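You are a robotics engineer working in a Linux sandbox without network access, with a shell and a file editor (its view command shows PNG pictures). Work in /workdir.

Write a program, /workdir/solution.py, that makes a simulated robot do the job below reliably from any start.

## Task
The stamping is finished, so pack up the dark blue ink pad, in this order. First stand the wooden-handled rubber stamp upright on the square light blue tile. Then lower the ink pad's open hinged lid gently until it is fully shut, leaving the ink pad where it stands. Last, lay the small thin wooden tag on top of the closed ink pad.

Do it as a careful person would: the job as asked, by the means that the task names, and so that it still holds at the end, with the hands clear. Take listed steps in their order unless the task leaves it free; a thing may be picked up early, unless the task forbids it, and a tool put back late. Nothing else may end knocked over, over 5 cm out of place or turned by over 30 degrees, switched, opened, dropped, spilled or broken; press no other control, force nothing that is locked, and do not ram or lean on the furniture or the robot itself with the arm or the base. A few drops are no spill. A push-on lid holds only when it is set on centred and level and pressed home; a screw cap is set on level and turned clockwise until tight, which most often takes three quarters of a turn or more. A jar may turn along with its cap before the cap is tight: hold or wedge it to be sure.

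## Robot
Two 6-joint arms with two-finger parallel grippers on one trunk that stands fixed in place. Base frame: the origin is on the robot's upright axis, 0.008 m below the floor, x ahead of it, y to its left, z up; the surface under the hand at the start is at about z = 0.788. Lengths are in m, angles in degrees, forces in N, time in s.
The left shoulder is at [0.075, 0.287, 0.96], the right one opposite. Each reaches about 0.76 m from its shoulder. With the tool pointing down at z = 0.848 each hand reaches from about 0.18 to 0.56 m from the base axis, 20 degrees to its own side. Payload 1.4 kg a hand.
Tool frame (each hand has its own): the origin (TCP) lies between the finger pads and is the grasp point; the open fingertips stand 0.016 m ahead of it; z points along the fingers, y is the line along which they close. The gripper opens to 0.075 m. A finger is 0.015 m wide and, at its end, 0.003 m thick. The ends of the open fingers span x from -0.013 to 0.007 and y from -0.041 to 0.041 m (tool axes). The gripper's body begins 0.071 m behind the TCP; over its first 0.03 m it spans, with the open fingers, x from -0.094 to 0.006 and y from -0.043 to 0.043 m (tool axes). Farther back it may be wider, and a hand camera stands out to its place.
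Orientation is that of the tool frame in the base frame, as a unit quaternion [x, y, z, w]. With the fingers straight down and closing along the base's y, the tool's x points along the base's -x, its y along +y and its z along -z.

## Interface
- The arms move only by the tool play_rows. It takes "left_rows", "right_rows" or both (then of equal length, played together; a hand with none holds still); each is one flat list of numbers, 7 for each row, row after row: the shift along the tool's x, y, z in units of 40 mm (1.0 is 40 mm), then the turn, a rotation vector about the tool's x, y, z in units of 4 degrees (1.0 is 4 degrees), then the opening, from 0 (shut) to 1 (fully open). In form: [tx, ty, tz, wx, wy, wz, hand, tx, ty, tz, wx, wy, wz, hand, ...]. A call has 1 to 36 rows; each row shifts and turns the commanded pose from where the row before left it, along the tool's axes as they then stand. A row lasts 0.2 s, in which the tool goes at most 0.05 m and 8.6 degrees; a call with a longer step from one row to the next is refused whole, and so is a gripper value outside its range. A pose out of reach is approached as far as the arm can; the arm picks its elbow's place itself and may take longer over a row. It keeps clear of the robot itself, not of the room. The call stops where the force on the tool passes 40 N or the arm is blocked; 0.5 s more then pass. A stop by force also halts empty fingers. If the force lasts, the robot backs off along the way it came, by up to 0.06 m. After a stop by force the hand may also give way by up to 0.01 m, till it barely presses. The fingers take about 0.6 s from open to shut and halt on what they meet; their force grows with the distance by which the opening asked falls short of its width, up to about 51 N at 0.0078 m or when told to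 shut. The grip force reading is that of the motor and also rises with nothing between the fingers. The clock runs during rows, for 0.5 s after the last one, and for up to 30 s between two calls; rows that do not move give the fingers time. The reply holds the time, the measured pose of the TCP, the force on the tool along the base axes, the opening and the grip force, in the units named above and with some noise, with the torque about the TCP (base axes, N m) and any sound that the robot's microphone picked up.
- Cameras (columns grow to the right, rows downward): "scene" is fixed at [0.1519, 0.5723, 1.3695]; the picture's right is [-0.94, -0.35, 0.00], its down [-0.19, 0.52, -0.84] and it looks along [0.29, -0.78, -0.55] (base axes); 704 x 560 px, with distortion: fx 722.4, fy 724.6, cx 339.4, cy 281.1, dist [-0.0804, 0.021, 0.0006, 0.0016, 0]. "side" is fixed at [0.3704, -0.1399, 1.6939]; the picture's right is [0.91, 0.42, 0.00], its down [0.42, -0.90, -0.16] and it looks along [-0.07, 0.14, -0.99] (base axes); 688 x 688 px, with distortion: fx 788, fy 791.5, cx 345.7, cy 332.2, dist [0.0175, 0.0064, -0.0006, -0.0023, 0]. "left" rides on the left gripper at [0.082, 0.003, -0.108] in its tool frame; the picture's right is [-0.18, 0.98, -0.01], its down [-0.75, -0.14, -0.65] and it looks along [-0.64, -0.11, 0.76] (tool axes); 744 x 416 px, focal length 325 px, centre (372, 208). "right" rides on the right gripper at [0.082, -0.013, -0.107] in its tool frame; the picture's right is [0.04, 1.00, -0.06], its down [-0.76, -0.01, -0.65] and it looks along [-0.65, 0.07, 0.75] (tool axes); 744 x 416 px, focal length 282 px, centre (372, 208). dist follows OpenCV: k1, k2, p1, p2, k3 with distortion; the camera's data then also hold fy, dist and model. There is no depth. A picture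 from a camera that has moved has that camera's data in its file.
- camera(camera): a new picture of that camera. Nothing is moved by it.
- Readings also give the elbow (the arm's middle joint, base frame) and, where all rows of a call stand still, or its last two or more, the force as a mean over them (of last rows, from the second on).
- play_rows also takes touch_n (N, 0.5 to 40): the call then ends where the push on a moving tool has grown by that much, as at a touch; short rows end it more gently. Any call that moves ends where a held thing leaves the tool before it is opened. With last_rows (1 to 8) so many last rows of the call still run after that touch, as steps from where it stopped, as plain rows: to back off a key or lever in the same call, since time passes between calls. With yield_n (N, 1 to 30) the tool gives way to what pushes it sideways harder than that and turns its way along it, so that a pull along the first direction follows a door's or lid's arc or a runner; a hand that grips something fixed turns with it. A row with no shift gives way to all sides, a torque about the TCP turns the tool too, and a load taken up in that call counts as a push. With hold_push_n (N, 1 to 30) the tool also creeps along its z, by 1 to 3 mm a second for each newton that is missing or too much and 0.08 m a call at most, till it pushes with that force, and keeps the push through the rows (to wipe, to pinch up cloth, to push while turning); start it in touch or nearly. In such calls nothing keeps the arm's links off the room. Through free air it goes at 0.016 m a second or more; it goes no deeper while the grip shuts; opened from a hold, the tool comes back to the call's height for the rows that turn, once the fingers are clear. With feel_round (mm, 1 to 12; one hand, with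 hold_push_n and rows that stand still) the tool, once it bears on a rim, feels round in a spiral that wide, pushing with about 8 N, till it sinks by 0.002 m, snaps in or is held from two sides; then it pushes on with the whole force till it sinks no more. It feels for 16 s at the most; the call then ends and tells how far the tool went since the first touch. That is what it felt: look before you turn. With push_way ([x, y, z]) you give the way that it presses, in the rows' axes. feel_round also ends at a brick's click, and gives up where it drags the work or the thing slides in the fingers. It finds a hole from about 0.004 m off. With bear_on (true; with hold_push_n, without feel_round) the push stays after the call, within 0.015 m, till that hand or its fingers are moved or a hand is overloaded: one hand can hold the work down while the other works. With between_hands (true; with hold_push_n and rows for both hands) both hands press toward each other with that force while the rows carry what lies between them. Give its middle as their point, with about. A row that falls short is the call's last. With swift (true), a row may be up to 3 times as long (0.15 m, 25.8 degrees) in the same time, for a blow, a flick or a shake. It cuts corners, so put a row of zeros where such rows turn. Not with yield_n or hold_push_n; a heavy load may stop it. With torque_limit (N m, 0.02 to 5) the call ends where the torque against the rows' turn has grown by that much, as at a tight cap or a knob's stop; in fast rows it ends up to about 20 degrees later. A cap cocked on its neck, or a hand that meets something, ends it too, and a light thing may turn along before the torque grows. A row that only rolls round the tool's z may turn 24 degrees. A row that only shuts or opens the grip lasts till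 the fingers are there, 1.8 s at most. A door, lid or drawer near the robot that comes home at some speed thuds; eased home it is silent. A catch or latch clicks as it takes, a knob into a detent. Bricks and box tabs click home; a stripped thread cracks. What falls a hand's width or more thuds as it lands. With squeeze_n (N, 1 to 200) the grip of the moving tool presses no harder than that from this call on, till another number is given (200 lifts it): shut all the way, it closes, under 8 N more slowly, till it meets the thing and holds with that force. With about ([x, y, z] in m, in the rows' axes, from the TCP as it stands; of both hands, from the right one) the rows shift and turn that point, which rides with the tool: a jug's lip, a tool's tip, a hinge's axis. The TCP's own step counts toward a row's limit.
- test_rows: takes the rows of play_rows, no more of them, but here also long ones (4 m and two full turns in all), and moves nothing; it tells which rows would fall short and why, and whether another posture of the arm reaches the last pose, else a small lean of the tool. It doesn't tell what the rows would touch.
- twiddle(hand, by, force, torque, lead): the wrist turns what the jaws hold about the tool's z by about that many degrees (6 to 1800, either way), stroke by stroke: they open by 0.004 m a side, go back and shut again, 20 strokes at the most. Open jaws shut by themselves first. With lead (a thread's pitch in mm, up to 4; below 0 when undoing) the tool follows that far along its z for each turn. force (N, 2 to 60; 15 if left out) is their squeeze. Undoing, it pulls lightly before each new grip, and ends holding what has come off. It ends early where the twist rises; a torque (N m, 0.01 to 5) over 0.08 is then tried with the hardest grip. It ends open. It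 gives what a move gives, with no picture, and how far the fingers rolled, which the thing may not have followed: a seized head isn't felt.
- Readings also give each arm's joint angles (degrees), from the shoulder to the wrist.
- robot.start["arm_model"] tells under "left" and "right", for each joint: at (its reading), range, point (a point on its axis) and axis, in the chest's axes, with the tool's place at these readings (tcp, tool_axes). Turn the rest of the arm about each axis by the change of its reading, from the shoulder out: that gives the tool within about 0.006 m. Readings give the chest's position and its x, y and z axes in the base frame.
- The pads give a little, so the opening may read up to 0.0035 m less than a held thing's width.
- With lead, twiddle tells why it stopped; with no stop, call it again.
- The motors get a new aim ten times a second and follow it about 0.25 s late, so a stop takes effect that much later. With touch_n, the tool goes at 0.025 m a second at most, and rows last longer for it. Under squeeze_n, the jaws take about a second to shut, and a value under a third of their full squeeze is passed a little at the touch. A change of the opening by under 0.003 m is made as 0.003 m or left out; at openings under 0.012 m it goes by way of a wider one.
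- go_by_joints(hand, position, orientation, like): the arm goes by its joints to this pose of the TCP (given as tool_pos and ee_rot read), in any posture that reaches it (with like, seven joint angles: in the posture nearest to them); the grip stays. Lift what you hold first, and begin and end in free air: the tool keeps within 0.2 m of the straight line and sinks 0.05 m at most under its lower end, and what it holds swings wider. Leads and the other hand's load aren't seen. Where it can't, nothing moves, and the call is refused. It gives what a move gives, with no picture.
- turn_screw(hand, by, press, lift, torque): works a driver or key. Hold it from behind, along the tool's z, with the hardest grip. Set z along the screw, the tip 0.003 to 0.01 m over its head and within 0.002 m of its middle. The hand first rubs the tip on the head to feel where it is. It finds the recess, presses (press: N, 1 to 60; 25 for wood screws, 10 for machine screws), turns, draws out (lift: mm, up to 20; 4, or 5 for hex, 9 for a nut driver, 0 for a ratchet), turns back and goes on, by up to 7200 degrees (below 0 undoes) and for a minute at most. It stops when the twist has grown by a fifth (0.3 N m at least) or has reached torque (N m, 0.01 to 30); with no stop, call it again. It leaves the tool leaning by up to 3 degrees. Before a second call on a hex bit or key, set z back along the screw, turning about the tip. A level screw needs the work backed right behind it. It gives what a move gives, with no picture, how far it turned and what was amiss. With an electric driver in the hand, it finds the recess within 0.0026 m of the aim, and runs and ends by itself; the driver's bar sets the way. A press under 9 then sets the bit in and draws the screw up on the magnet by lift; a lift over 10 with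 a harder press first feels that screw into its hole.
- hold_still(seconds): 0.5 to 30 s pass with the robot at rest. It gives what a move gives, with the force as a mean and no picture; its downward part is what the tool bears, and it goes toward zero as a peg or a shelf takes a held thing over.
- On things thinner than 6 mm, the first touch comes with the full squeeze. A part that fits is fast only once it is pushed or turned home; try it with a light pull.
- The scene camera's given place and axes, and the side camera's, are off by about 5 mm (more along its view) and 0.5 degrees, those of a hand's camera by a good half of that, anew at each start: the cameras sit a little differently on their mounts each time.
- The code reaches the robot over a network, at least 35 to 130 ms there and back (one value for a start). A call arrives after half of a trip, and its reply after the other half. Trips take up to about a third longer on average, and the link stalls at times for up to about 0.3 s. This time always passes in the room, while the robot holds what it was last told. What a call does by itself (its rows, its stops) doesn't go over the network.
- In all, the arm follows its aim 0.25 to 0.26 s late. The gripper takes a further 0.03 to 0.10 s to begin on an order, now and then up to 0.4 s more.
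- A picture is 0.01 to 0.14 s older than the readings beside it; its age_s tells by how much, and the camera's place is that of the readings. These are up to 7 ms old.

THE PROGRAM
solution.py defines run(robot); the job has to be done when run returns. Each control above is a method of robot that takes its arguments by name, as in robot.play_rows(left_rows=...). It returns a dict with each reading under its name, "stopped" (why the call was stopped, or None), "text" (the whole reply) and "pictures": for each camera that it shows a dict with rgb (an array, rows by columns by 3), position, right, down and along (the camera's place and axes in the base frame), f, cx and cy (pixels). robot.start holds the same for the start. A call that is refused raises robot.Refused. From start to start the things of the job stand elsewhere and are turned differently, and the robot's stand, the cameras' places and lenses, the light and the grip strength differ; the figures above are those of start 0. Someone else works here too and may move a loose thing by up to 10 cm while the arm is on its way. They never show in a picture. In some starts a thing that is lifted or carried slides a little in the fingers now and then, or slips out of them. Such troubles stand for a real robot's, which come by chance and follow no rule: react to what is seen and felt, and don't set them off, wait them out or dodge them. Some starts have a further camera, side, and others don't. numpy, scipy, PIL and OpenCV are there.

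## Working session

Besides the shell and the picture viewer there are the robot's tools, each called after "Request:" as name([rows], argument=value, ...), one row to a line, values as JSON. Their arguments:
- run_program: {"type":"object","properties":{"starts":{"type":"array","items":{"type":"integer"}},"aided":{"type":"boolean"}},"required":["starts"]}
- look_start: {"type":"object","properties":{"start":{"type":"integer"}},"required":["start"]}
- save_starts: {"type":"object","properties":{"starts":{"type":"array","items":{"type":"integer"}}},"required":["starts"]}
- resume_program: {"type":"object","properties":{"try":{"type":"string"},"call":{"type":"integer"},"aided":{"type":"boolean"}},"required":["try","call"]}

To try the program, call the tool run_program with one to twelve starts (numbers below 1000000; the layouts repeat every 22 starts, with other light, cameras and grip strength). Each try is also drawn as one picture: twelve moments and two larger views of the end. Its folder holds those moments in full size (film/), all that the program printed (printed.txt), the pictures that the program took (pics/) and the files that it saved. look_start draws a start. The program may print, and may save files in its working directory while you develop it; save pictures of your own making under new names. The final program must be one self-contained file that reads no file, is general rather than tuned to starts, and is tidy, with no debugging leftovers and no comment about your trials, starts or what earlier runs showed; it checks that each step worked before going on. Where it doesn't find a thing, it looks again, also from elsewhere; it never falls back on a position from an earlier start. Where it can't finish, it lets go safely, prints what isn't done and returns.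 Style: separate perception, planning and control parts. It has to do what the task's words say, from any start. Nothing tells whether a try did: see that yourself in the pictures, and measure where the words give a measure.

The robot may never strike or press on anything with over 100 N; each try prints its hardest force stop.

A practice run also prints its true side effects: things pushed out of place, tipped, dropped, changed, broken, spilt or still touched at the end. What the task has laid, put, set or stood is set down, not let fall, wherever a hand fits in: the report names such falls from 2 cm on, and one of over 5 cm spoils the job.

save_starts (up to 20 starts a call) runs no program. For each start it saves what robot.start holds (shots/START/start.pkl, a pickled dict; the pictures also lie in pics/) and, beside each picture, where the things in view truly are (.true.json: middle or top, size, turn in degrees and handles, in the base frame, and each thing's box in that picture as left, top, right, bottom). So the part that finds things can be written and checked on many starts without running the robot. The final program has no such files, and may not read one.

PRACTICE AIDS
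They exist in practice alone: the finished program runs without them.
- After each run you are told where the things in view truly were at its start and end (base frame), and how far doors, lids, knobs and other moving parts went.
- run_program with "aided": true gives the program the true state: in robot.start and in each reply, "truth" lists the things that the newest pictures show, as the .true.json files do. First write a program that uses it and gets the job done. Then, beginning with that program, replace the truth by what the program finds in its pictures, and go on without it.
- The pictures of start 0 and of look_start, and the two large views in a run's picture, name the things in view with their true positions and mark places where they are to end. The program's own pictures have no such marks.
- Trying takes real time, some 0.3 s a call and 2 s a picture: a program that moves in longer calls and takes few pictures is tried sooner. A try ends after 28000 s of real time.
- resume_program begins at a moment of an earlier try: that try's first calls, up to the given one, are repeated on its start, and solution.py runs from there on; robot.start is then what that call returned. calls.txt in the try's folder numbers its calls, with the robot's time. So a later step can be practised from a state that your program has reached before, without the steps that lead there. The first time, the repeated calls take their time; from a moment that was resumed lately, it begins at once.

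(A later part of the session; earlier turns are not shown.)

View /workdir/v/a.png

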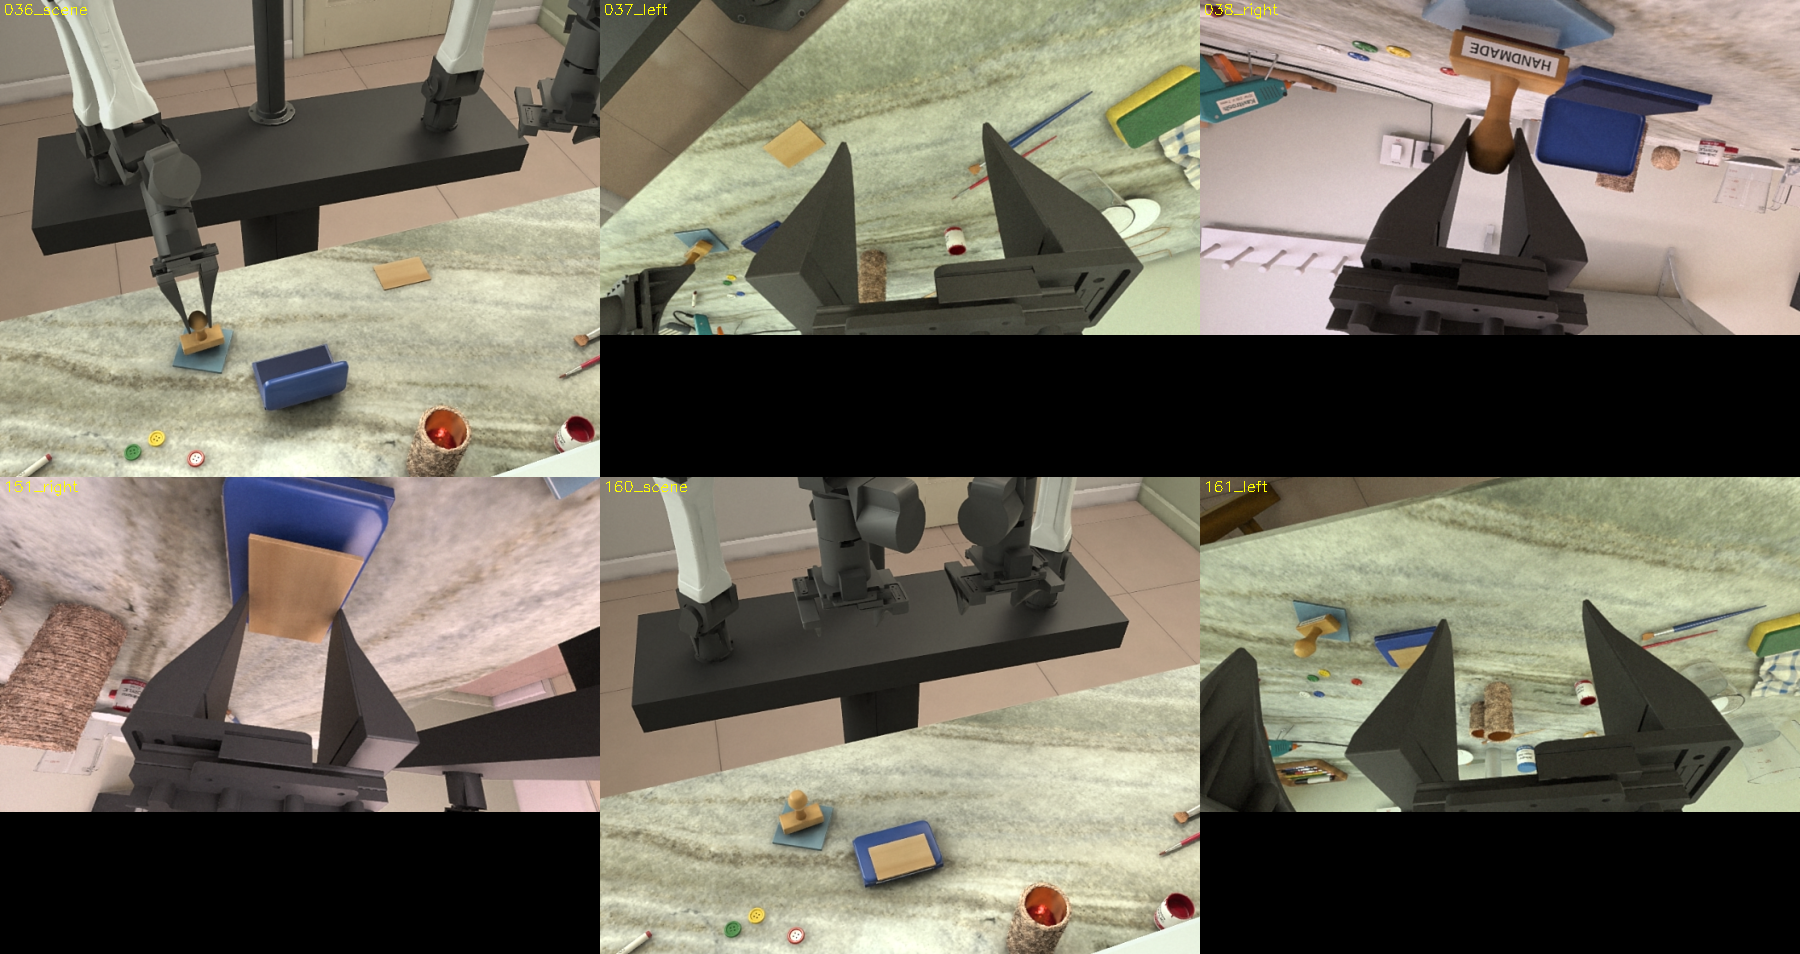

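```bash
cd /workdir && ls && wc -l src/*.py && cat b.sh build.py ed.py && cat src/p0c_dbg.py
```

```text
b.sh
build.py
dv.py
e1.py
e2.py
e3.py
e4.py
e5.py
e6.py
ed.py
fits.pkl
fits2.pkl
lib.py
mont.py
o1.txt
o2.txt
pics
rp.py
runs
s2.py
sh.sh
shots
solution.py
src
start0
t1.py
t10.py
t11.py
t2.py
t3.py
t4.py
t5.py
t6.py
t7.py
t8.py
t9.py
t_e.py
t_f.py
t_fing.py
t_fit.py
t_j.py
t_reg.py
t_shape.py
tl.py
tr.py
v
   92 src/p0_geom.py
  141 src/p0b_chain.py
   23 src/p0c_dbg.py
  205 src/p1_view.py
  317 src/p2_shapes.py
  103 src/p2b_find.py
   85 src/p3_hand.py
  120 src/p4_scene.py
  199 src/p5_plan.py
  136 src/p6_lid.py
  168 src/p7_arm.py
  287 src/p8_job.py
 1876 total
#!/bin/bash
cd /workdir; python3 build.py; cp lib.py solution.py; python3 -c "import lib"
import glob,sys,re
def source(pat='p*',dbg=True):
    parts=[open(f).read().rstrip()+'\n' for f in sorted(glob.glob(f'/workdir/src/{pat}.py'))]
    s='\n\n'.join(parts)
    if not dbg: s=''.join(l for l in s.splitlines(True) if '#DBG' not in l)
    return s
if __name__=='__main__':
    open('/workdir/lib.py','w').write(source())
    a=sys.argv[1:]
    if a and a[0]=='final': open('/workdir/solution.py','w').write(source(dbg=False))
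    elif a: open('/workdir/solution.py','w').write(source()+''.join('\n\n'+open(f).read() for f in a))
def sub(f,a,b,new):
    f='/workdir/src/'+f;s=open(f).read();i=s.index(a);j=s.index(b,i) if b else len(s);open(f,'w').write(s[:i]+new+s[j:])
def rep(f,a,b):
    f='/workdir/src/'+f;s=open(f).read();assert s.count(a)==1,(s.count(a),a);open(f,'w').write(s.replace(a,b))
np.set_printoptions(precision=1, suppress=True, linewidth=220)  #DBG
def dbg(*a):  #DBG
    with open('dbg.txt', 'a') as f: print(*a, file=f)  #DBG
class Stop(Exception): pass  #DBG
NCALL = [0]; STOP = 1; WAIT = 0; DROP = ("side",)  #DBG
def dbg_move(arm, n, options):  #DBG
    r = arm.reply  #DBG
    ex = [l[:150] for l in r['text'].split('\n') if not l.startswith(('t:', 'left_', 'right_', 'left joints', 'right joints', 'chest'))]  #DBG
    dbg(' t', r['t'], '#%d' % NCALL[0], arm.side[0], n, arm.pose.p * 1e3, 'lag', np.degrees(arm.chain.inverse(arm.command)[0] - arm.angles), 'F', arm.value('force'), 'gap %.1f' % (arm.gap * 1e3), options or '', *ex)  #DBG
def dbg_truth(r):  #DBG
    dbg('  TRUE', *['%s %s %s|' % (t['name'].split()[-1], t['centre'], (t.get('yaw'), t.get('tilt')) if 'now' not in t else t['now']) for t in r.get('truth', []) if t['name'] in ('rubber stamp', 'ink pad', 'ink pad lid', 'wooden tag', 'drip tile')])  #DBG
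class Recorder:  #DBG
    def __init__(s, robot, drop=()):  #DBG
        s.r = robot; s.Refused = robot.Refused; s.log = []; s.start = dict(robot.start)  #DBG
        s.start['pictures'] = {k: v for k, v in s.start['pictures'].items() if k not in drop}; s.keep('start', robot.start)  #DBG
    def keep(s, n, r):  #DBG
        import pickle  #DBG
        r = dict(r); r['pictures'] = {k: {a: b for a, b in v.items() if a != 'rgb'} for k, v in (r.get('pictures') or {}).items()}  #DBG
        with open('log.pkl', 'ab') as f: pickle.dump((n, r), f)  #DBG
    def __getattr__(s, n):  #DBG
        def call(**k):  #DBG
            r = getattr(s.r, n)(**k); NCALL[0] += 1; s.keep(n, r); return r  #DBG
        return call  #DBG
```

```bash
cd /workdir && cat src/p0_geom.py src/p0b_chain.py src/p1_view.py
```

```text
from dataclasses import dataclass
from itertools import product

import cv2
import numpy as np
from scipy.ndimage import gaussian_filter, gaussian_filter1d, maximum_filter1d
from scipy.spatial import ConvexHull, cKDTree
from scipy.spatial.transform import Rotation

# =============================================================================
# Geometry
# =============================================================================

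UP = np.array([0.0, 0.0, 1.0])
HANDS = ("left", "right")


def unit(v):
    return v / np.maximum(np.linalg.norm(v, axis=-1, keepdims=True), 1e-12)


def turn(rotvec):
    """Rotation matrix of a rotation vector in radians."""
    return cv2.Rodrigues(np.asarray(rotvec, float))[0]


def turn_of(matrix):
    return Rotation.from_matrix(matrix).as_rotvec()


def about(axis, degrees):
    return turn(np.eye(3)["xyz".index(axis)] * np.radians(degrees))


def wrap(degrees, period=360.0):
    return (degrees + period / 2) % period - period / 2


def ramp(x, zero, one):
    return np.clip((x - zero) / (one - zero), 0, 1)


def heading(v):
    return float(np.degrees(np.arctan2(v[1], v[0])))


class Pose:
    """A rigid frame: origin p and axes as the columns of R."""

    def __init__(self, p=(0, 0, 0), R=None):
        self.p = np.array(p, float)
        self.R = np.eye(3) if R is None else np.array(R, float)

    def __matmul__(self, other):
        if isinstance(other, Pose):
            return Pose(self.p + self.R @ other.p, self.R @ other.R)
        return np.asarray(other, float) @ self.R.T + self.p

    def inv(self):
        return Pose(-self.R.T @ self.p, self.R.T)

    def shifted(self, by):
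        return Pose(self.p + by, self.R)

    def nudged(self, six):
        """Shifted by six[:3] and turned about its own origin by six[3:]."""
        return Pose(self.p + six[:3], turn(six[3:6]) @ self.R)

    def minus(self, other):
        return np.r_[self.p - other.p, turn_of(self.R @ other.R.T)]


def between(first, last, step=0.03, degrees=7.0):
    """Poses in even steps along the straight way from first (left out) to last."""
    six = last.minus(first)
    count = int(np.ceil(max(np.linalg.norm(six[:3]) / step, np.degrees(np.linalg.norm(six[3:])) / degrees, 1)))
    return [first.nudged(six * k / count) for k in range(1, count + 1)]


def aimed(yaw, tilt, roll=0.0):
    """Tool axes: fingers down, leant by tilt toward the heading yaw, then rolled about themselves."""
    return about("z", yaw) @ about("y", 180 - tilt) @ about("z", roll)


def robust_fit(misfit, x, scale, trust=1.0, rounds=6):
    """Gauss-Newton steps that discount misfits beyond scale; x counts in units of its prior doubt."""
    for _ in range(rounds):
        r = misfit(x)
        slope = np.column_stack([(misfit(x + e * 1e-3) - r) / 1e-3 for e in np.eye(len(x))])
        weighted = slope.T * (trust / (scale ** 2 + r ** 2))
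        x = x - np.linalg.solve(weighted @ slope + np.eye(len(x)), weighted @ r + x)
    return x
def cross(a, b):
    return np.array([a[1] * b[2] - a[2] * b[1], a[2] * b[0] - a[0] * b[2], a[0] * b[1] - a[1] * b[0]])


def angle_about(axis, a, b):
    """Signed angle that turns a onto b, both seen along the axis."""
    return np.arctan2(axis @ cross(a, b), a @ b - (a @ axis) * (b @ axis))


class Chain:
    """One arm: a yaw joint, three parallel pitch joints, then a wrist of two crossing axes."""

    USED = [0, 1, 3, 4, 5, 6]

    def __init__(self, model, chest):
        self.at = np.radians(model["at"])[self.USED]
        self.range = np.radians(model["range"])[self.USED]
        self.points = chest @ np.array(model["point"])[self.USED]
        self.axes = unit(np.array(model["axis"])[self.USED] @ chest.R.T)
        self.tool = chest @ Pose(model["tcp"], Rotation.from_matrix(np.transpose(model["tool_axes"])).as_matrix())
        self.wrist = self.points[5] + self.axes[5] * ((self.points[4] - self.points[5]) @ self.axes[5])
        self.upper, self.fore = np.diff(self.points[1:4], axis=0)
        self.bones = np.linalg.norm([self.upper, self.fore], axis=1)
        self.straight = self.at[2] - angle_about(self.axes[1], self.upper, self.fore)

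    def motions(self, angles):
        total, each = Pose(), []
        for point, axis, change in zip(self.points, self.axes, angles - self.at):
            R = turn(axis * change)
            total = total @ Pose(point - R @ point, R)
            each.append(total)
        return each

    def forward(self, angles):
        return self.motions(angles)[-1] @ self.tool

    def skeleton(self, angles):
        """Shoulder, elbow, first wrist joint and wrist centre."""
        m = self.motions(angles)
        return np.array([m[1] @ self.points[1], m[2] @ self.points[2], m[3] @ self.points[3], m[5] @ self.wrist])

    def inverse(self, pose):
        """Joint angles for a tool pose, and the length by which the arm could still stretch."""
        yaw_axis, pitch, _, _, bend, roll = self.axes
        motion = pose @ self.tool.inv()
        wrist = motion @ self.wrist - self.points[0]
        yaw = angle_about(yaw_axis, self.wrist - self.points[0], wrist)
        back = turn(-yaw * yaw_axis)
        pointing = back @ motion.R @ roll
        sideways = np.arcsin(np.clip(pitch @ pointing, -1, 1)) - np.arcsin(pitch @ roll)
        sideways *= np.sign(pitch @ cross(bend, roll))
        tilt = angle_about(pitch, roll, pointing)
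        spin = angle_about(roll, bend, turn(-sideways * bend) @ turn(-tilt * pitch) @ back @ motion.R @ bend)
        span = back @ wrist + self.points[0] + turn(tilt * pitch) @ (self.points[3] - self.wrist) - self.points[1]
        stretch = self.bones.sum() - np.linalg.norm(span)
        elbow, ahead = self.triangle(stretch)
        elbow += self.straight - self.at[2]
        shoulder = angle_about(pitch, self.upper, span) - ahead
        return self.at + [yaw, shoulder, elbow, tilt - shoulder - elbow, sideways, spin], stretch

    def triangle(self, stretch):
        """The elbow's bend and the angle from the upper arm to the wrist, with this stretch left."""
        a, b = self.bones
        elbow = np.arccos(np.clip(((a + b - stretch) ** 2 - a * a - b * b) / (2 * a * b), -1, 1))
        return elbow, np.arctan2(b * np.sin(elbow), a + b * np.cos(elbow))

    def stretch(self, angles):
        a, b = self.bones
        return a + b - np.sqrt(a * a + b * b + 2 * a * b * np.cos(angles[2] - self.straight))

    def restretched(self, angles, stretch):
        """The angles with the wrist drawn along its line to the shoulder till this stretch is left."""
        elbow, ahead = np.subtract(self.triangle(stretch), self.triangle(self.stretch(angles)))
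        return angles + [0, -ahead, elbow, ahead - elbow, 0, 0]

    def outward(self, angles):
        """The direction from the shoulder to the wrist."""
        yaw, shoulder = (angles - self.at)[:2]
        return turn(self.axes[0] * yaw) @ turn(self.axes[1] * (shoulder + self.triangle(self.stretch(angles))[1])) @ unit(self.upper)

    def torques(self, angles, point, force):
        """Joint torques with which a point of the hand pushes with this force."""
        return np.array([(m.R @ axis) @ cross(point - m @ on_axis, force)
                         for m, axis, on_axis in zip(self.motions(angles), self.axes, self.points)])

    def within(self, angles):
        """The angles kept off the joints' ends and off the stretched elbow."""
        if self.stretch(angles) < 0.0006:
            angles = self.restretched(angles, 0.0006)
        return np.clip(angles, self.range[:, 0] + 0.005, self.range[:, 1] - 0.005)

    def room(self, angles):
        """Room to the nearest joint limit as a length: a degree counts as 1.5 mm."""
        return np.degrees(np.minimum(angles - self.range[:, 0], self.range[:, 1] - angles).min()) * 0.0015


class ReadingError:
    """Kalman filter for where the tool truly is: joint offsets, a tool shift and a nudge in the room.

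    The nudge's outward part belongs to the arm, and so it fades as the elbow straightens.
    """

    FADE = 0.002

    def __init__(self, chain):
        self.chain = chain
        self.x = np.zeros(16)
        self.spread = np.diag(np.r_[np.radians((0.7, 0.5, 0.7, 3, 3, 3)), [0.002] * 3, [0.01] * 3, [0.004] * 4] ** 2)
        self.last = chain.at

    def true(self, angles, x=None):
        x = self.x if x is None else x
        shift, read = x[9:12] @ self.chain.outward(angles) + x[15], self.chain.stretch(angles)
        half = (read - shift - self.FADE) / 2
        stretch = half + np.sqrt(half ** 2 + read * self.FADE)
        pose = (self.chain.forward(angles + x[:6]) @ Pose(x[6:9])).nudged(x[9:15])
        return pose.shifted(self.chain.outward(angles) * (read - stretch - shift))

    def angles(self, pose):
        """Joint readings at which the tool truly has this pose, and the room left to the arm's limits (m)."""
        x = self.x
        angles, stretch = self.chain.inverse(pose.nudged(-x[9:15]) @ Pose(-x[6:9]))
        shift = x[9:12] @ self.chain.outward(angles) + x[15]
        angles = angles - x[:6]
        stretch = (self.chain.stretch(angles) if stretch > 0.001 else stretch) - shift
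        read = stretch + shift * max(stretch, 0) / (max(stretch, 0) + self.FADE)
        angles = self.chain.restretched(angles, read)
        return angles, min(stretch, max(read, stretch + shift) + 0.003, self.chain.room(angles))

    def learn(self, angles, seen):
        moved = min(1.0, 0.3 + np.abs(angles - self.last).max() / 0.3)
        wander = 0.003 if min(self.chain.stretch(angles), self.chain.stretch(self.last)) < 0.02 else 0.0012
        self.spread[9:15, 9:15] += np.diag(np.repeat((wander, 0.003), 3) ** 2) * moved
        self.last = angles
        prior = self.x
        for _ in range(2):
            expected = self.true(angles)
            slope = np.column_stack([self.true(angles, self.x + e * 1e-4).minus(expected) / 1e-4 for e in np.eye(16)])
            gain = self.spread @ slope.T @ np.linalg.inv(slope @ self.spread @ slope.T + np.diag(np.repeat((0.0004, 0.002), 3) ** 2))
            self.x = prior + gain @ (seen.minus(expected) + slope @ (self.x - prior))
        self.spread -= gain @ slope @ self.spread
# =============================================================================
# Perception: cameras and the table top
# =============================================================================

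WORK_AREA = np.array([(0.18, -0.48), (0.95, 0.48)])


class View:
    """One picture with its lens and the best known pose of its camera."""

    def __init__(self, name, picture):
        self.name = name
        self.rgb = np.ascontiguousarray(picture["rgb"], dtype=np.uint8)
        axes = np.column_stack([picture[k] for k in ("right", "down", "along")])
        self.given = Pose(picture["position"], Rotation.from_matrix(axes).as_matrix())
        self.pose = self.given
        self.pivot = self.given.p
        self.matches = None
        self.focal = np.array([picture["f"], picture.get("fy", picture["f"])], float)
        self.centre = np.array([picture["cx"], picture["cy"]], float) - 0.5
        self.dist = np.array(picture.get("dist", np.zeros(5)), float)
        self.free = np.ones(self.rgb.shape[:2], np.uint8)
        self.smooth = cv2.GaussianBlur(self.rgb.astype(np.float32), (0, 0), 0.7)
        self.white = np.zeros(3, np.float32)

    def distort(self, n):
        if not self.dist.any():
            return n
        k1, k2, p1, p2, k3 = self.dist
        x, y = n[..., 0], n[..., 1]
        r2 = np.minimum(x * x + y * y, 1.0)
        radial = 1 + r2 * (k1 + r2 * (k2 + r2 * k3))
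        return np.stack([x * radial + 2 * p1 * x * y + p2 * (r2 + 2 * x * x),
                         y * radial + p1 * (r2 + 2 * y * y) + 2 * p2 * x * y], -1)

    def project(self, points, pose=None):
        pose = pose or self.pose
        c = (np.asarray(points) - pose.p) @ pose.R
        n = c[..., :2] / np.maximum(c[..., 2:], 1e-4)
        return self.distort(n) * self.focal + self.centre

    def normalised(self, pixels):
        seen = (np.asarray(pixels, float) - self.centre) / self.focal
        n = seen
        for _ in range(5 if self.dist.any() else 0):
            n = n + seen - self.distort(n)
        return n

    def rays(self, pixels, pose=None):
        n = self.normalised(pixels)
        return unit(np.concatenate([n, np.ones_like(n[..., :1])], -1)) @ (pose or self.pose).R.T

    def on_level(self, pixels, z, pose=None):
        """Where the pixels' rays meet the level plane at height z."""
        pose = pose or self.pose
        d = self.rays(pixels, pose)
        return pose.p + d * ((z - pose.p[2]) / np.minimum(d[..., 2:], -1e-3))

    def shows(self, pixels, margin=1, mask=None):
        """Which pixels lie in the picture and not on the robot, or else within the mask."""
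        h, w = self.free.shape
        u, v = pixels[..., 0], pixels[..., 1]
        inside = (u >= margin) & (u <= w - 1 - margin) & (v >= margin) & (v <= h - 1 - margin)
        rows = np.clip(np.round(v), 0, h - 1).astype(int)
        cols = np.clip(np.round(u), 0, w - 1).astype(int)
        return inside & ((self.free if mask is None else mask)[rows, cols] > 0)

    def colours(self, pixels):
        at = np.clip(pixels, -1e4, 1e4).astype(np.float32)
        flat = at.reshape(at.shape[0], -1, 2)
        got = cv2.remap(self.smooth, flat, None, cv2.INTER_LINEAR, borderMode=cv2.BORDER_REPLICATE)
        return got.reshape(at.shape[:-1] + (3,))

    def balance(self, z):
        """Take the brighter half of what lies on the table's level as white."""
        pixels = self.project(level_grid(*WORK_AREA, z, 0.008)).reshape(-1, 2)
        pixels = pixels[self.shows(pixels)]
        rgb = self.colours(pixels) if len(pixels) > 50 else self.smooth[::8, ::8].reshape(-1, 3)
        self.white = np.log(np.median(rgb[rgb.sum(1) >= np.median(rgb.sum(1))], 0) + 12)

    def tints(self, pixels):
        """How much bluer, greener and lighter than the table these pixels are."""
        red, green, blue = np.moveaxis(np.log(self.colours(pixels) + 12) - self.white, -1, 0)
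        return blue - red, green - (red + blue) / 2, (red + green + blue) / 3


def level_grid(low, high, z, cell):
    x, y = np.meshgrid(np.arange(low[0], high[0], cell), np.arange(low[1], high[1], cell))
    return np.dstack([x, y, np.full_like(x, z)])


def grain(view, grid, blur):
    """The table's pattern as seen from above, free of shading, and where it is valid."""
    pixels = view.project(grid)
    rgb = view.colours(pixels)
    to_camera = view.pose.p - grid
    distance = np.linalg.norm(to_camera, axis=-1)
    footprint = distance ** 2 / np.maximum(to_camera[..., 2], 1e-3) / view.focal[0]
    valid = view.shows(pixels) & (footprint < 0.005) & (rgb[..., 2] < 1.3 * rgb[..., 0] + 8)
    valid = cv2.erode(valid.astype(np.uint8), np.ones((3, 3), np.uint8)).astype(np.float32)
    grey = np.log(rgb.mean(-1) + 10)

    def mean(image, sigma):
        return cv2.GaussianBlur(image * valid, (0, 0), sigma) / (cv2.GaussianBlur(valid, (0, 0), sigma) + 1e-4)

    detail = mean(grey, blur) - mean(grey, 4 * blur)
    return detail / np.sqrt(mean(detail ** 2, 5 * blur) + 2e-5) * valid, valid


def known_grain(references, grid, blur):
    """The table's pattern from the first of the references that shows each spot."""
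    pattern, covered = grain(references[0], grid, blur)
    for view in references[1:]:
        more, valid = grain(view, grid, blur)
        pattern, covered = pattern + more * (1 - covered), np.maximum(covered, valid)
    return pattern, covered


def peak_offset(left, middle, right):
    return 0.5 * (left - right) / np.minimum(left - 2 * middle + right, -1e-9)


def match_table(references, view, z, cell, search, span):
    """Spots of the table top and the pixels of the view that show them."""
    ahead = unit(view.pose.R[:2, 2]) * span * 0.6
    middle = view.pose.p[:2] + ahead if view.name in HANDS else view.on_level(view.centre, z)[:2]
    grid = level_grid(middle - span, middle + span, z, cell)
    known, known_valid = known_grain(references, grid, 1.1)
    seen, seen_valid = grain(view, grid, 1.1)
    half, reach = 12, int(search / cell)
    box = (2 * half + 1,) * 2
    usable = (cv2.blur(seen_valid, box) > 0.85) & (cv2.blur(known_valid, box) > 0.6)
    stride = int(max(7, np.sqrt(usable.sum() / 350)))
    known = np.pad(known, reach)
    here, there = [], []
    for r in range(half, seen.shape[0] - half, stride):
        for c in range(half, seen.shape[1] - half, stride):
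            if not usable[r, c]:
                continue
            window = known[r - half:r + half + 1 + 2 * reach, c - half:c + half + 1 + 2 * reach]
            score = cv2.matchTemplate(window, seen[r - half:r + half + 1, c - half:c + half + 1], cv2.TM_CCOEFF_NORMED)
            _, best, _, (i, j) = cv2.minMaxLoc(score)
            if 0.5 < best < 0.999 and 0 < i < 2 * reach and 0 < j < 2 * reach:
                shift = (i + peak_offset(*score[j, i - 1:i + 2]) - reach, j + peak_offset(*score[j - 1:j + 2, i]) - reach, 0)
                here.append(grid[r, c])
                there.append(grid[r, c] + np.array(shift) * cell)
    return np.reshape(there, (-1, 3)), view.project(np.reshape(here, (-1, 3)))


def agreeing(view, spots, pixels, tolerance):
    """The largest set of matches that one plane explains."""
    if len(spots) < 10:
        return np.zeros(len(spots), bool)
    ideal = view.normalised(pixels) * view.focal
    _, mask = cv2.findHomography(spots[:, :2] * 1000, ideal, cv2.RANSAC, tolerance, maxIters=5000, confidence=0.999)
    return np.zeros(len(spots), bool) if mask is None else mask.ravel() > 0


def register(references, view, z, doubt):
    """Set view.pose so that the table's pattern lies as in the references; gives the matches or None."""
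    guess = view.pose
    span = float(np.clip(0.12 + 0.9 * (guess.p[2] - z), 0.2, 0.36))
    doubts = np.repeat(doubt, 3)
    matches = None
    for cell, search, tolerance in ((0.002, 0.012 + 0.6 * doubt[1], 5.0), (0.0013, 0.012, 2.0), (0.001, 0.004, 1.2)):
        spots, pixels = match_table(references, view, z, cell, search, span)
        keep = agreeing(view, spots, pixels, tolerance)
        if keep.sum() < 12:
            matches = None
            continue

        def misfit(x):
            return (view.project(spots[keep], guess.nudged(x * doubts)) - pixels[keep]).ravel()

        x = robust_fit(misfit, view.pose.minus(guess) / doubts, 50.0, 2500.0, 3)
        x = robust_fit(misfit, x, tolerance / 2, 1.0, 3)
        view.pose = guess.nudged(x * doubts)
        close = np.median(np.abs(misfit(x))) < 0.6 and keep.sum() >= 20 and np.abs(x).max() < 5
        matches = (spots[keep], pixels[keep]) if close else None
        view.dbg = getattr(view,'dbg',[]) + [(len(keep), int(keep.sum()), round(float(np.median(np.abs(misfit(x)))),2))]  #DBG
    if matches is None:
        view.pose = guess
    return matches


def level_world(reference, views, z):
    """Adjust the table's height and all cameras together; each view holds its matches and pivot."""
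    everyone = [reference] + views
    doubts = np.concatenate([np.repeat((0.005, 0.06) if v.name in HANDS else (0.006, 0.009), 3) for v in everyone])
    frames = [Pose(v.pivot) for v in everyone]
    known = [reference.project(v.matches[0]) for v in views]

    def poses(x):
        return [f.nudged(x[6 * i:6 * i + 6]) @ f.inv() @ v.given for i, (v, f) in enumerate(zip(everyone, frames))]

    def misfit(x):
        first, *rest = poses(x[:-1] * doubts)
        return np.concatenate([(v.project(reference.on_level(pixels, z + x[-1] * 0.012, first), pose) - v.matches[1]).ravel()
                               for v, pose, pixels in zip(views, rest, known)])

    x = np.concatenate([(v.pose @ v.given.inv() @ f).minus(f) for v, f in zip(everyone, frames)]) / doubts
    x = robust_fit(misfit, robust_fit(misfit, np.r_[x, 0], 5.0, 100.0, 4), 0.5, 1.0, 4)
    for v, pose in zip(everyone, poses(x[:-1] * doubts)):
        v.pose = pose
    return float(z + x[-1] * 0.012)
```

```bash
cd /workdir && cat src/p8_job.py
```

```text
# =============================================================================
# Control: the job
# =============================================================================


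class Job:
    """Looks at the table, does the first step that is not done, and looks again."""

    ROUNDS = 16

    def __init__(self, robot):
        self.robot = robot
        self.arms = [Arm(robot, side) for side in HANDS]
        self.scene = Scene(robot, self.arms)
        self.unseen = set(Scene.KINDS)
        self.latched = False

    def run(self):
        for _ in range(self.ROUNDS):
            if self.attempt(self.survey):
                if not self.undone():
                    print("The stamp stands on the tile, the ink pad is shut and the tag lies on it.")
                    return
                self.attempt(self.undone()[0][1])
            self.attempt(self.withdraw)
        self.attempt(self.survey)
        for task, _ in self.undone():
            print(f"Not done: {task}.")

    def attempt(self, step):
        dbg('====', step.__name__)  #DBG
        try:
            step()
        except (Setback, self.robot.Refused) as trouble:
            print(f"Setback: {trouble}")
            dbg('SETBACK', trouble)  #DBG
            return False
        return True

    def undone(self):
        shut = Pad not in self.unseen and self.latched and self.scene[Pad].lid < 6
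        steps = (("stand the stamp on the tile", self.stand_stamp, self.rests_on(Stamp, Tile, 0.016)),
                 ("shut the ink pad", self.shut_lid, shut),
                 ("lay the tag on the ink pad", self.lay_tag, self.rests_on(Tag, Pad, 0.016)))
        return [(task, step) for task, step, done in steps if not done]

    def rests_on(self, kind, bearer, tolerance):
        if self.unseen & {kind, bearer}:
            return False
        thing = self.scene[kind]
        return thing.lean < 10 and np.linalg.norm(thing.foot - seat_on(self.scene[bearer]).p) < tolerance

    def need(self, *kinds):
        for kind in self.unseen.intersection(kinds):
            raise Setback(f"the {kind.name} is not to be seen")

    # ----- looking and getting about

    def survey(self):
        """Find all things, from more and more places until none is missing; the first time from all places."""
        scene, views = self.scene, []
        for station in LOOKOUTS:
            travel({arm: lookout(arm, scene.z, station) for arm in self.arms}, gaps=[FULL_GAP])
            dbg_truth(self.arms[0].reply)  #DBG
            fixed = station in (LOOKOUTS[0], LOOKOUTS[-1])
            if scene.references:
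                views += scene.look(self.arms, fixed)
            else:
                views += [scene.shoot(name) for name in (HANDS if views else (*scene.fixed, *HANDS))]
                if station != LOOKOUTS[-1]:
                    continue
                scene.calibrate(views)
                views = scene.references
            self.unseen = {kind for kind in Scene.KINDS if not scene.find(kind, views)}
            if station == LOOKOUTS[-1]:
                scene.map_clutter(views)
            if not self.unseen:
                return

    def approach(self, waiting, gap):
        """Bring hands down from above to where they wait; a hand without work stands aside."""
        z = self.scene.z
        idle = {arm: lookout(arm, z, LOOKOUTS[-1]) for arm in self.arms if arm not in waiting}
        if idle:
            travel(idle)
        travel({arm: overhead(pose, z) for arm, pose in waiting.items()}, gaps=[gap])
        self.scene.look(waiting, fixed=False)
        travel({arm: pose.shifted(UP * 0.03) for arm, pose in waiting.items()})
        views = self.scene.look(waiting, fixed=False)
        line({arm: [pose] for arm, pose in waiting.items()}, step=0.01)
        return views + self.scene.look(waiting)

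    def recheck(self, kind, views):
        """The thing as the views show it, provided it has stayed in its place."""
        before = self.scene[kind]
        if not self.scene.refit(kind, views) or np.linalg.norm(self.scene[kind].foot - before.foot) > 0.008:
            raise Setback(f"the {kind.name} is no longer where it was")
        return self.scene[kind]

    def withdraw(self):
        """Draw low hands back and lift them clear."""
        for arm in self.arms:
            arm.pressing, arm.squeeze = None, 200.0
            if arm.pose.p[2] < self.scene.z + 0.12:
                arm.travel(backed(arm.pose, 0.025, 0.025))
                arm.travel(overhead(arm.pose, self.scene.z))

    # ----- the stamp and the tag

    def stand_stamp(self):
        self.transfer(Stamp, Tile, 2 * Stamp.KNOB_RADIUS, 0.0)

    def lay_tag(self):
        self.transfer(Tag, Pad, Tag.WIDTH, 0.004)

    def transfer(self, kind, bearer, width, bearing_down):
        """Move a thing onto its bearer or, where one grip cannot do that, to a spot from which it can."""
        self.need(kind, bearer)
        scene = self.scene
        grips = feasible_grips(scene, self.arms, kind)
        plan = plan_transfer(scene, kind, grips, goals_on(scene[bearer]), bearer)
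        plan = plan or plan_transfer(scene, kind, grips, goals_between(scene, self.arms, kind, scene[bearer]), None)
        if plan is None:
            raise Setback(f"no hand can take the {kind.name}")
        self.pick_up(kind, plan, width, bearing_down)
        try:
            self.carry(kind, plan, width)
        finally:
            self.set_down(kind, plan, width)

    def pick_up(self, kind, plan, width, bearing_down):
        arm, grip, scene = plan.arm, plan.grip, self.scene
        thing = self.recheck(kind, self.approach({arm: backed(scene[kind].pose @ grip.hold, *grip.standoff)}, grip.gap))
        tool = thing.pose @ grip.hold
        near = backed(tool, *np.multiply(grip.standoff, 0.25))
        arm.line(near, step=0.008)
        arm.settle(near)
        thing = self.recheck(kind, scene.look([arm]))
        tool = thing.pose @ grip.hold
        arm.line(tool, tool.shifted(-UP * bearing_down), step=0.003, contact=bearing_down > 0)
        if not bearing_down:
            arm.settle(tool)
        dbg_truth(arm.reply)  #DBG
        arm.grip(width + 0.004, rows=2)
        arm.grip(0.0, squeeze=15.0)
        dbg_truth(arm.reply)  #DBG
        grip.hold = thing.pose.inv() @ arm.pose if not bearing_down else grip.hold

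    def holds(self, arm, width):
        return abs(arm.gap - width + 0.001) < 0.006

    def carry(self, kind, plan, width):
        """Bring the held thing to just above its goal, following the bearer if that is moved."""
        arm, grip, scene = plan.arm, plan.grip, self.scene
        tool = scene[kind].pose @ grip.hold
        if self.holds(arm, width):
            arm.line(tool.shifted(grip.away * 0.2 + UP * 0.005), tool.shifted(grip.away + UP * 0.011), step=0.004)
        for _ in range(5):
            if not self.holds(arm, width):
                raise Setback(f"the {kind.name} is not in the hand")
            way, _ = carry_way(Space(scene, kind), scene[kind], arm.pose @ grip.hold.inv(), plan.goal, plan.bow)
            arm.follow([pose @ grip.hold for pose in way])
            dbg_truth(arm.reply)  #DBG
            views = scene.look(self.arms)
            scene[kind].put(arm.pose @ grip.hold.inv())
            if scene.refit(kind, views, held_at=arm.pose.p):
                grip.hold = scene[kind].pose.inv() @ arm.pose
            if plan.bearer is None:
                return
            if not scene.find(plan.bearer, views):
                raise Setback(f"the {plan.bearer.name} is no longer to be seen")
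            seat = seat_on(scene[plan.bearer]).p
            if np.linalg.norm(seat - plan.goal.p) < 0.008:
                plan.goal = Pose(seat, plan.goal.R)
                return
            grip.away = np.zeros(3)
            anew = plan_transfer(scene, kind, [(0.0, arm, grip)], goals_on(scene[plan.bearer]), plan.bearer)
            if anew is None:
                break
            plan.goal, plan.bow = anew.goal, anew.bow
        raise Setback(f"the {plan.bearer.name} has been moved")

    def set_down(self, kind, plan, width):
        """Lower what the hand holds onto its goal, or else onto what lies beneath it, and let go."""
        arm, grip, scene = plan.arm, plan.grip, self.scene
        if self.holds(arm, width):
            here, goal = arm.pose @ grip.hold.inv(), plan.goal
            if np.linalg.norm((here.p - goal.p)[:2]) > 0.025:
                goal = Pose((*here.p[:2], scene.ground(kind, here.p)), here.R)
            tool = goal @ grip.hold
            arm.line(tool.shifted(UP * 0.008), step=0.004)
            arm.line(tool.shifted(-UP * 0.0015), step=0.002, contact=True)
            dbg_truth(arm.reply)  #DBG
            scene[kind].put(goal)
            arm.grip(width + 0.016, rows=4)
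            dbg_truth(arm.reply)  #DBG
            arm.line(backed(tool, *grip.standoff), step=0.006)

    # ----- the lid

    def shut_lid(self):
        self.need(Pad)
        self.latched = False
        lid = self.scene[Pad].lid
        if lid > 115:
            self.raise_lid()
        elif lid > 12:
            self.lower_lid()
        else:
            self.press_lid()

    def raise_lid(self):
        """Take the flat lid between both hands and swing it up to where it stands by itself."""
        scene = self.scene
        pad, clasps = scene[Pad], plan_clasps(scene, self.arms)
        pad = self.recheck(Pad, self.approach({c.arm: c.pose(pad, pad.lid, 0.012).shifted(UP * 0.02) for c in clasps}, 0.0))
        beside = {c.arm: c.pose(pad, pad.lid, 0.005) for c in clasps}
        line({arm: [pose] for arm, pose in beside.items()}, step=0.004)
        settle(beside)
        line({arm: [pose] for arm, pose in squeezing(clasps, pad, pad.lid, PRELOAD).items()}, step=0.003, contact=True)
        dbg_truth(self.arms[0].reply)  #DBG
        [scene.shoot(n) for n in ('scene', 'left', 'right')]  #DBG
        trim = {arm: np.zeros(3) for arm in self.arms}
        for angles in np.linspace(pad.lid, UPRIGHT, 41)[1:].reshape(-1, 4):
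            follow({arm: [squeezing(clasps, pad, lid, PRELOAD)[arm].shifted(trim[arm]) for lid in angles] for arm in self.arms}, contact=True)
            across = unit(clasps[0].wall(pad, angles[-1]) - clasps[1].wall(pad, angles[-1]))
            for c in clasps:
                miss = c.pose(pad, angles[-1]).p - c.arm.pose.p
                trim[c.arm] = np.clip(trim[c.arm] + 0.6 * (miss - across * (miss @ across)), -0.008, 0.008)
                dbg('trim', angles[-1].round(), trim[c.arm] * 1e3, miss * 1e3)  #DBG
            dbg_truth(self.arms[0].reply)  #DBG
        line({c.arm: [c.pose(pad, UPRIGHT, 0.012).shifted(trim[c.arm] / 2)] for c in clasps}, step=0.003)
        dbg_truth(self.arms[0].reply)  #DBG
        pad.lid = UPRIGHT
        if STOP: raise Stop  #DBG

    def lower_lid(self):
        """Tip the standing lid over and bear it down on a finger until it lies on its catch."""
        scene = self.scene
        pad, fork = scene[Pad], plan_fork(scene, self.arms)
        arm = fork.arm
        pad = self.recheck(Pad, self.approach({arm: fork.waiting(pad)}, fork.place(pad, pad.lid)[1]))
        arm.line(fork.place(pad, pad.lid)[0], step=0.008)
        dbg_truth(arm.reply)  #DBG
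        stages = [pad.lid] + [lid for lid in (70, 58, 35, 20, 10, ON_CATCH) if lid < pad.lid]
        for first, last in zip(stages, stages[1:]):
            if last in (70, 35, 10):
                scene.look([arm], fixed=False)
            poses, gaps = zip(*[fork.place(pad, lid) for lid in np.linspace(first, last, 9)[1:]])
            arm.follow(poses, gaps, contact=True)
            dbg(last); dbg_truth(arm.reply)  #DBG
        back = -pad.pose.R[:, 0]
        arm.line(poses[-1].shifted(back * 0.006), step=0.001)
        dbg_truth(arm.reply)  #DBG
        arm.line(poses[-1].shifted(back * 0.02 + UP * 0.008), step=0.004)
        pad.lid = ON_CATCH

    def press_lid(self):
        """Press the lid home, harder by small steps until its catch takes."""
        scene = self.scene
        press = plan_press(scene, self.arms)
        arm = press.arm
        pad = self.recheck(Pad, self.approach({arm: backed(press.pose(scene[Pad]), 0.02, 0.02)}, 0.0))
        touch = press.pose(pad)
        arm.line(touch.shifted(UP * 0.006), touch.shifted(-UP * 0.002), step=0.003, contact=True)
        unloaded, force = arm.chain.inverse(arm.command)[0], 0.0
        for harder in (2, 4, 6, 8, 11, 14, 17, 21, 25, 29, 33):
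            if "click" in arm.reply["text"]:
                break
            arm.bear_down(unloaded, force, harder)
            dbg(harder); dbg_truth(arm.reply)  #DBG
            force = harder
        clicked = "click" in arm.reply["text"]
        arm.bear_down(unloaded, force, 0.0)
        arm.line(touch.shifted(UP * 0.006), backed(touch, 0.03, 0.02), step=0.005)
        dbg_truth(arm.reply)  #DBG
        pad.lid = 0.0 if clicked else pad.lid
        self.latched = self.recheck(Pad, scene.look([arm])).lid < (2.8 if clicked else 1.5)


def run(robot):
    robot = Recorder(robot, DROP)  #DBG
    if STOP:  #DBG
        try: return Job(robot).run()  #DBG
        except Stop: return  #DBG
    Job(robot).run()
    for _ in range(WAIT): dbg_truth(robot.hold_still(seconds=10))  #DBG
```

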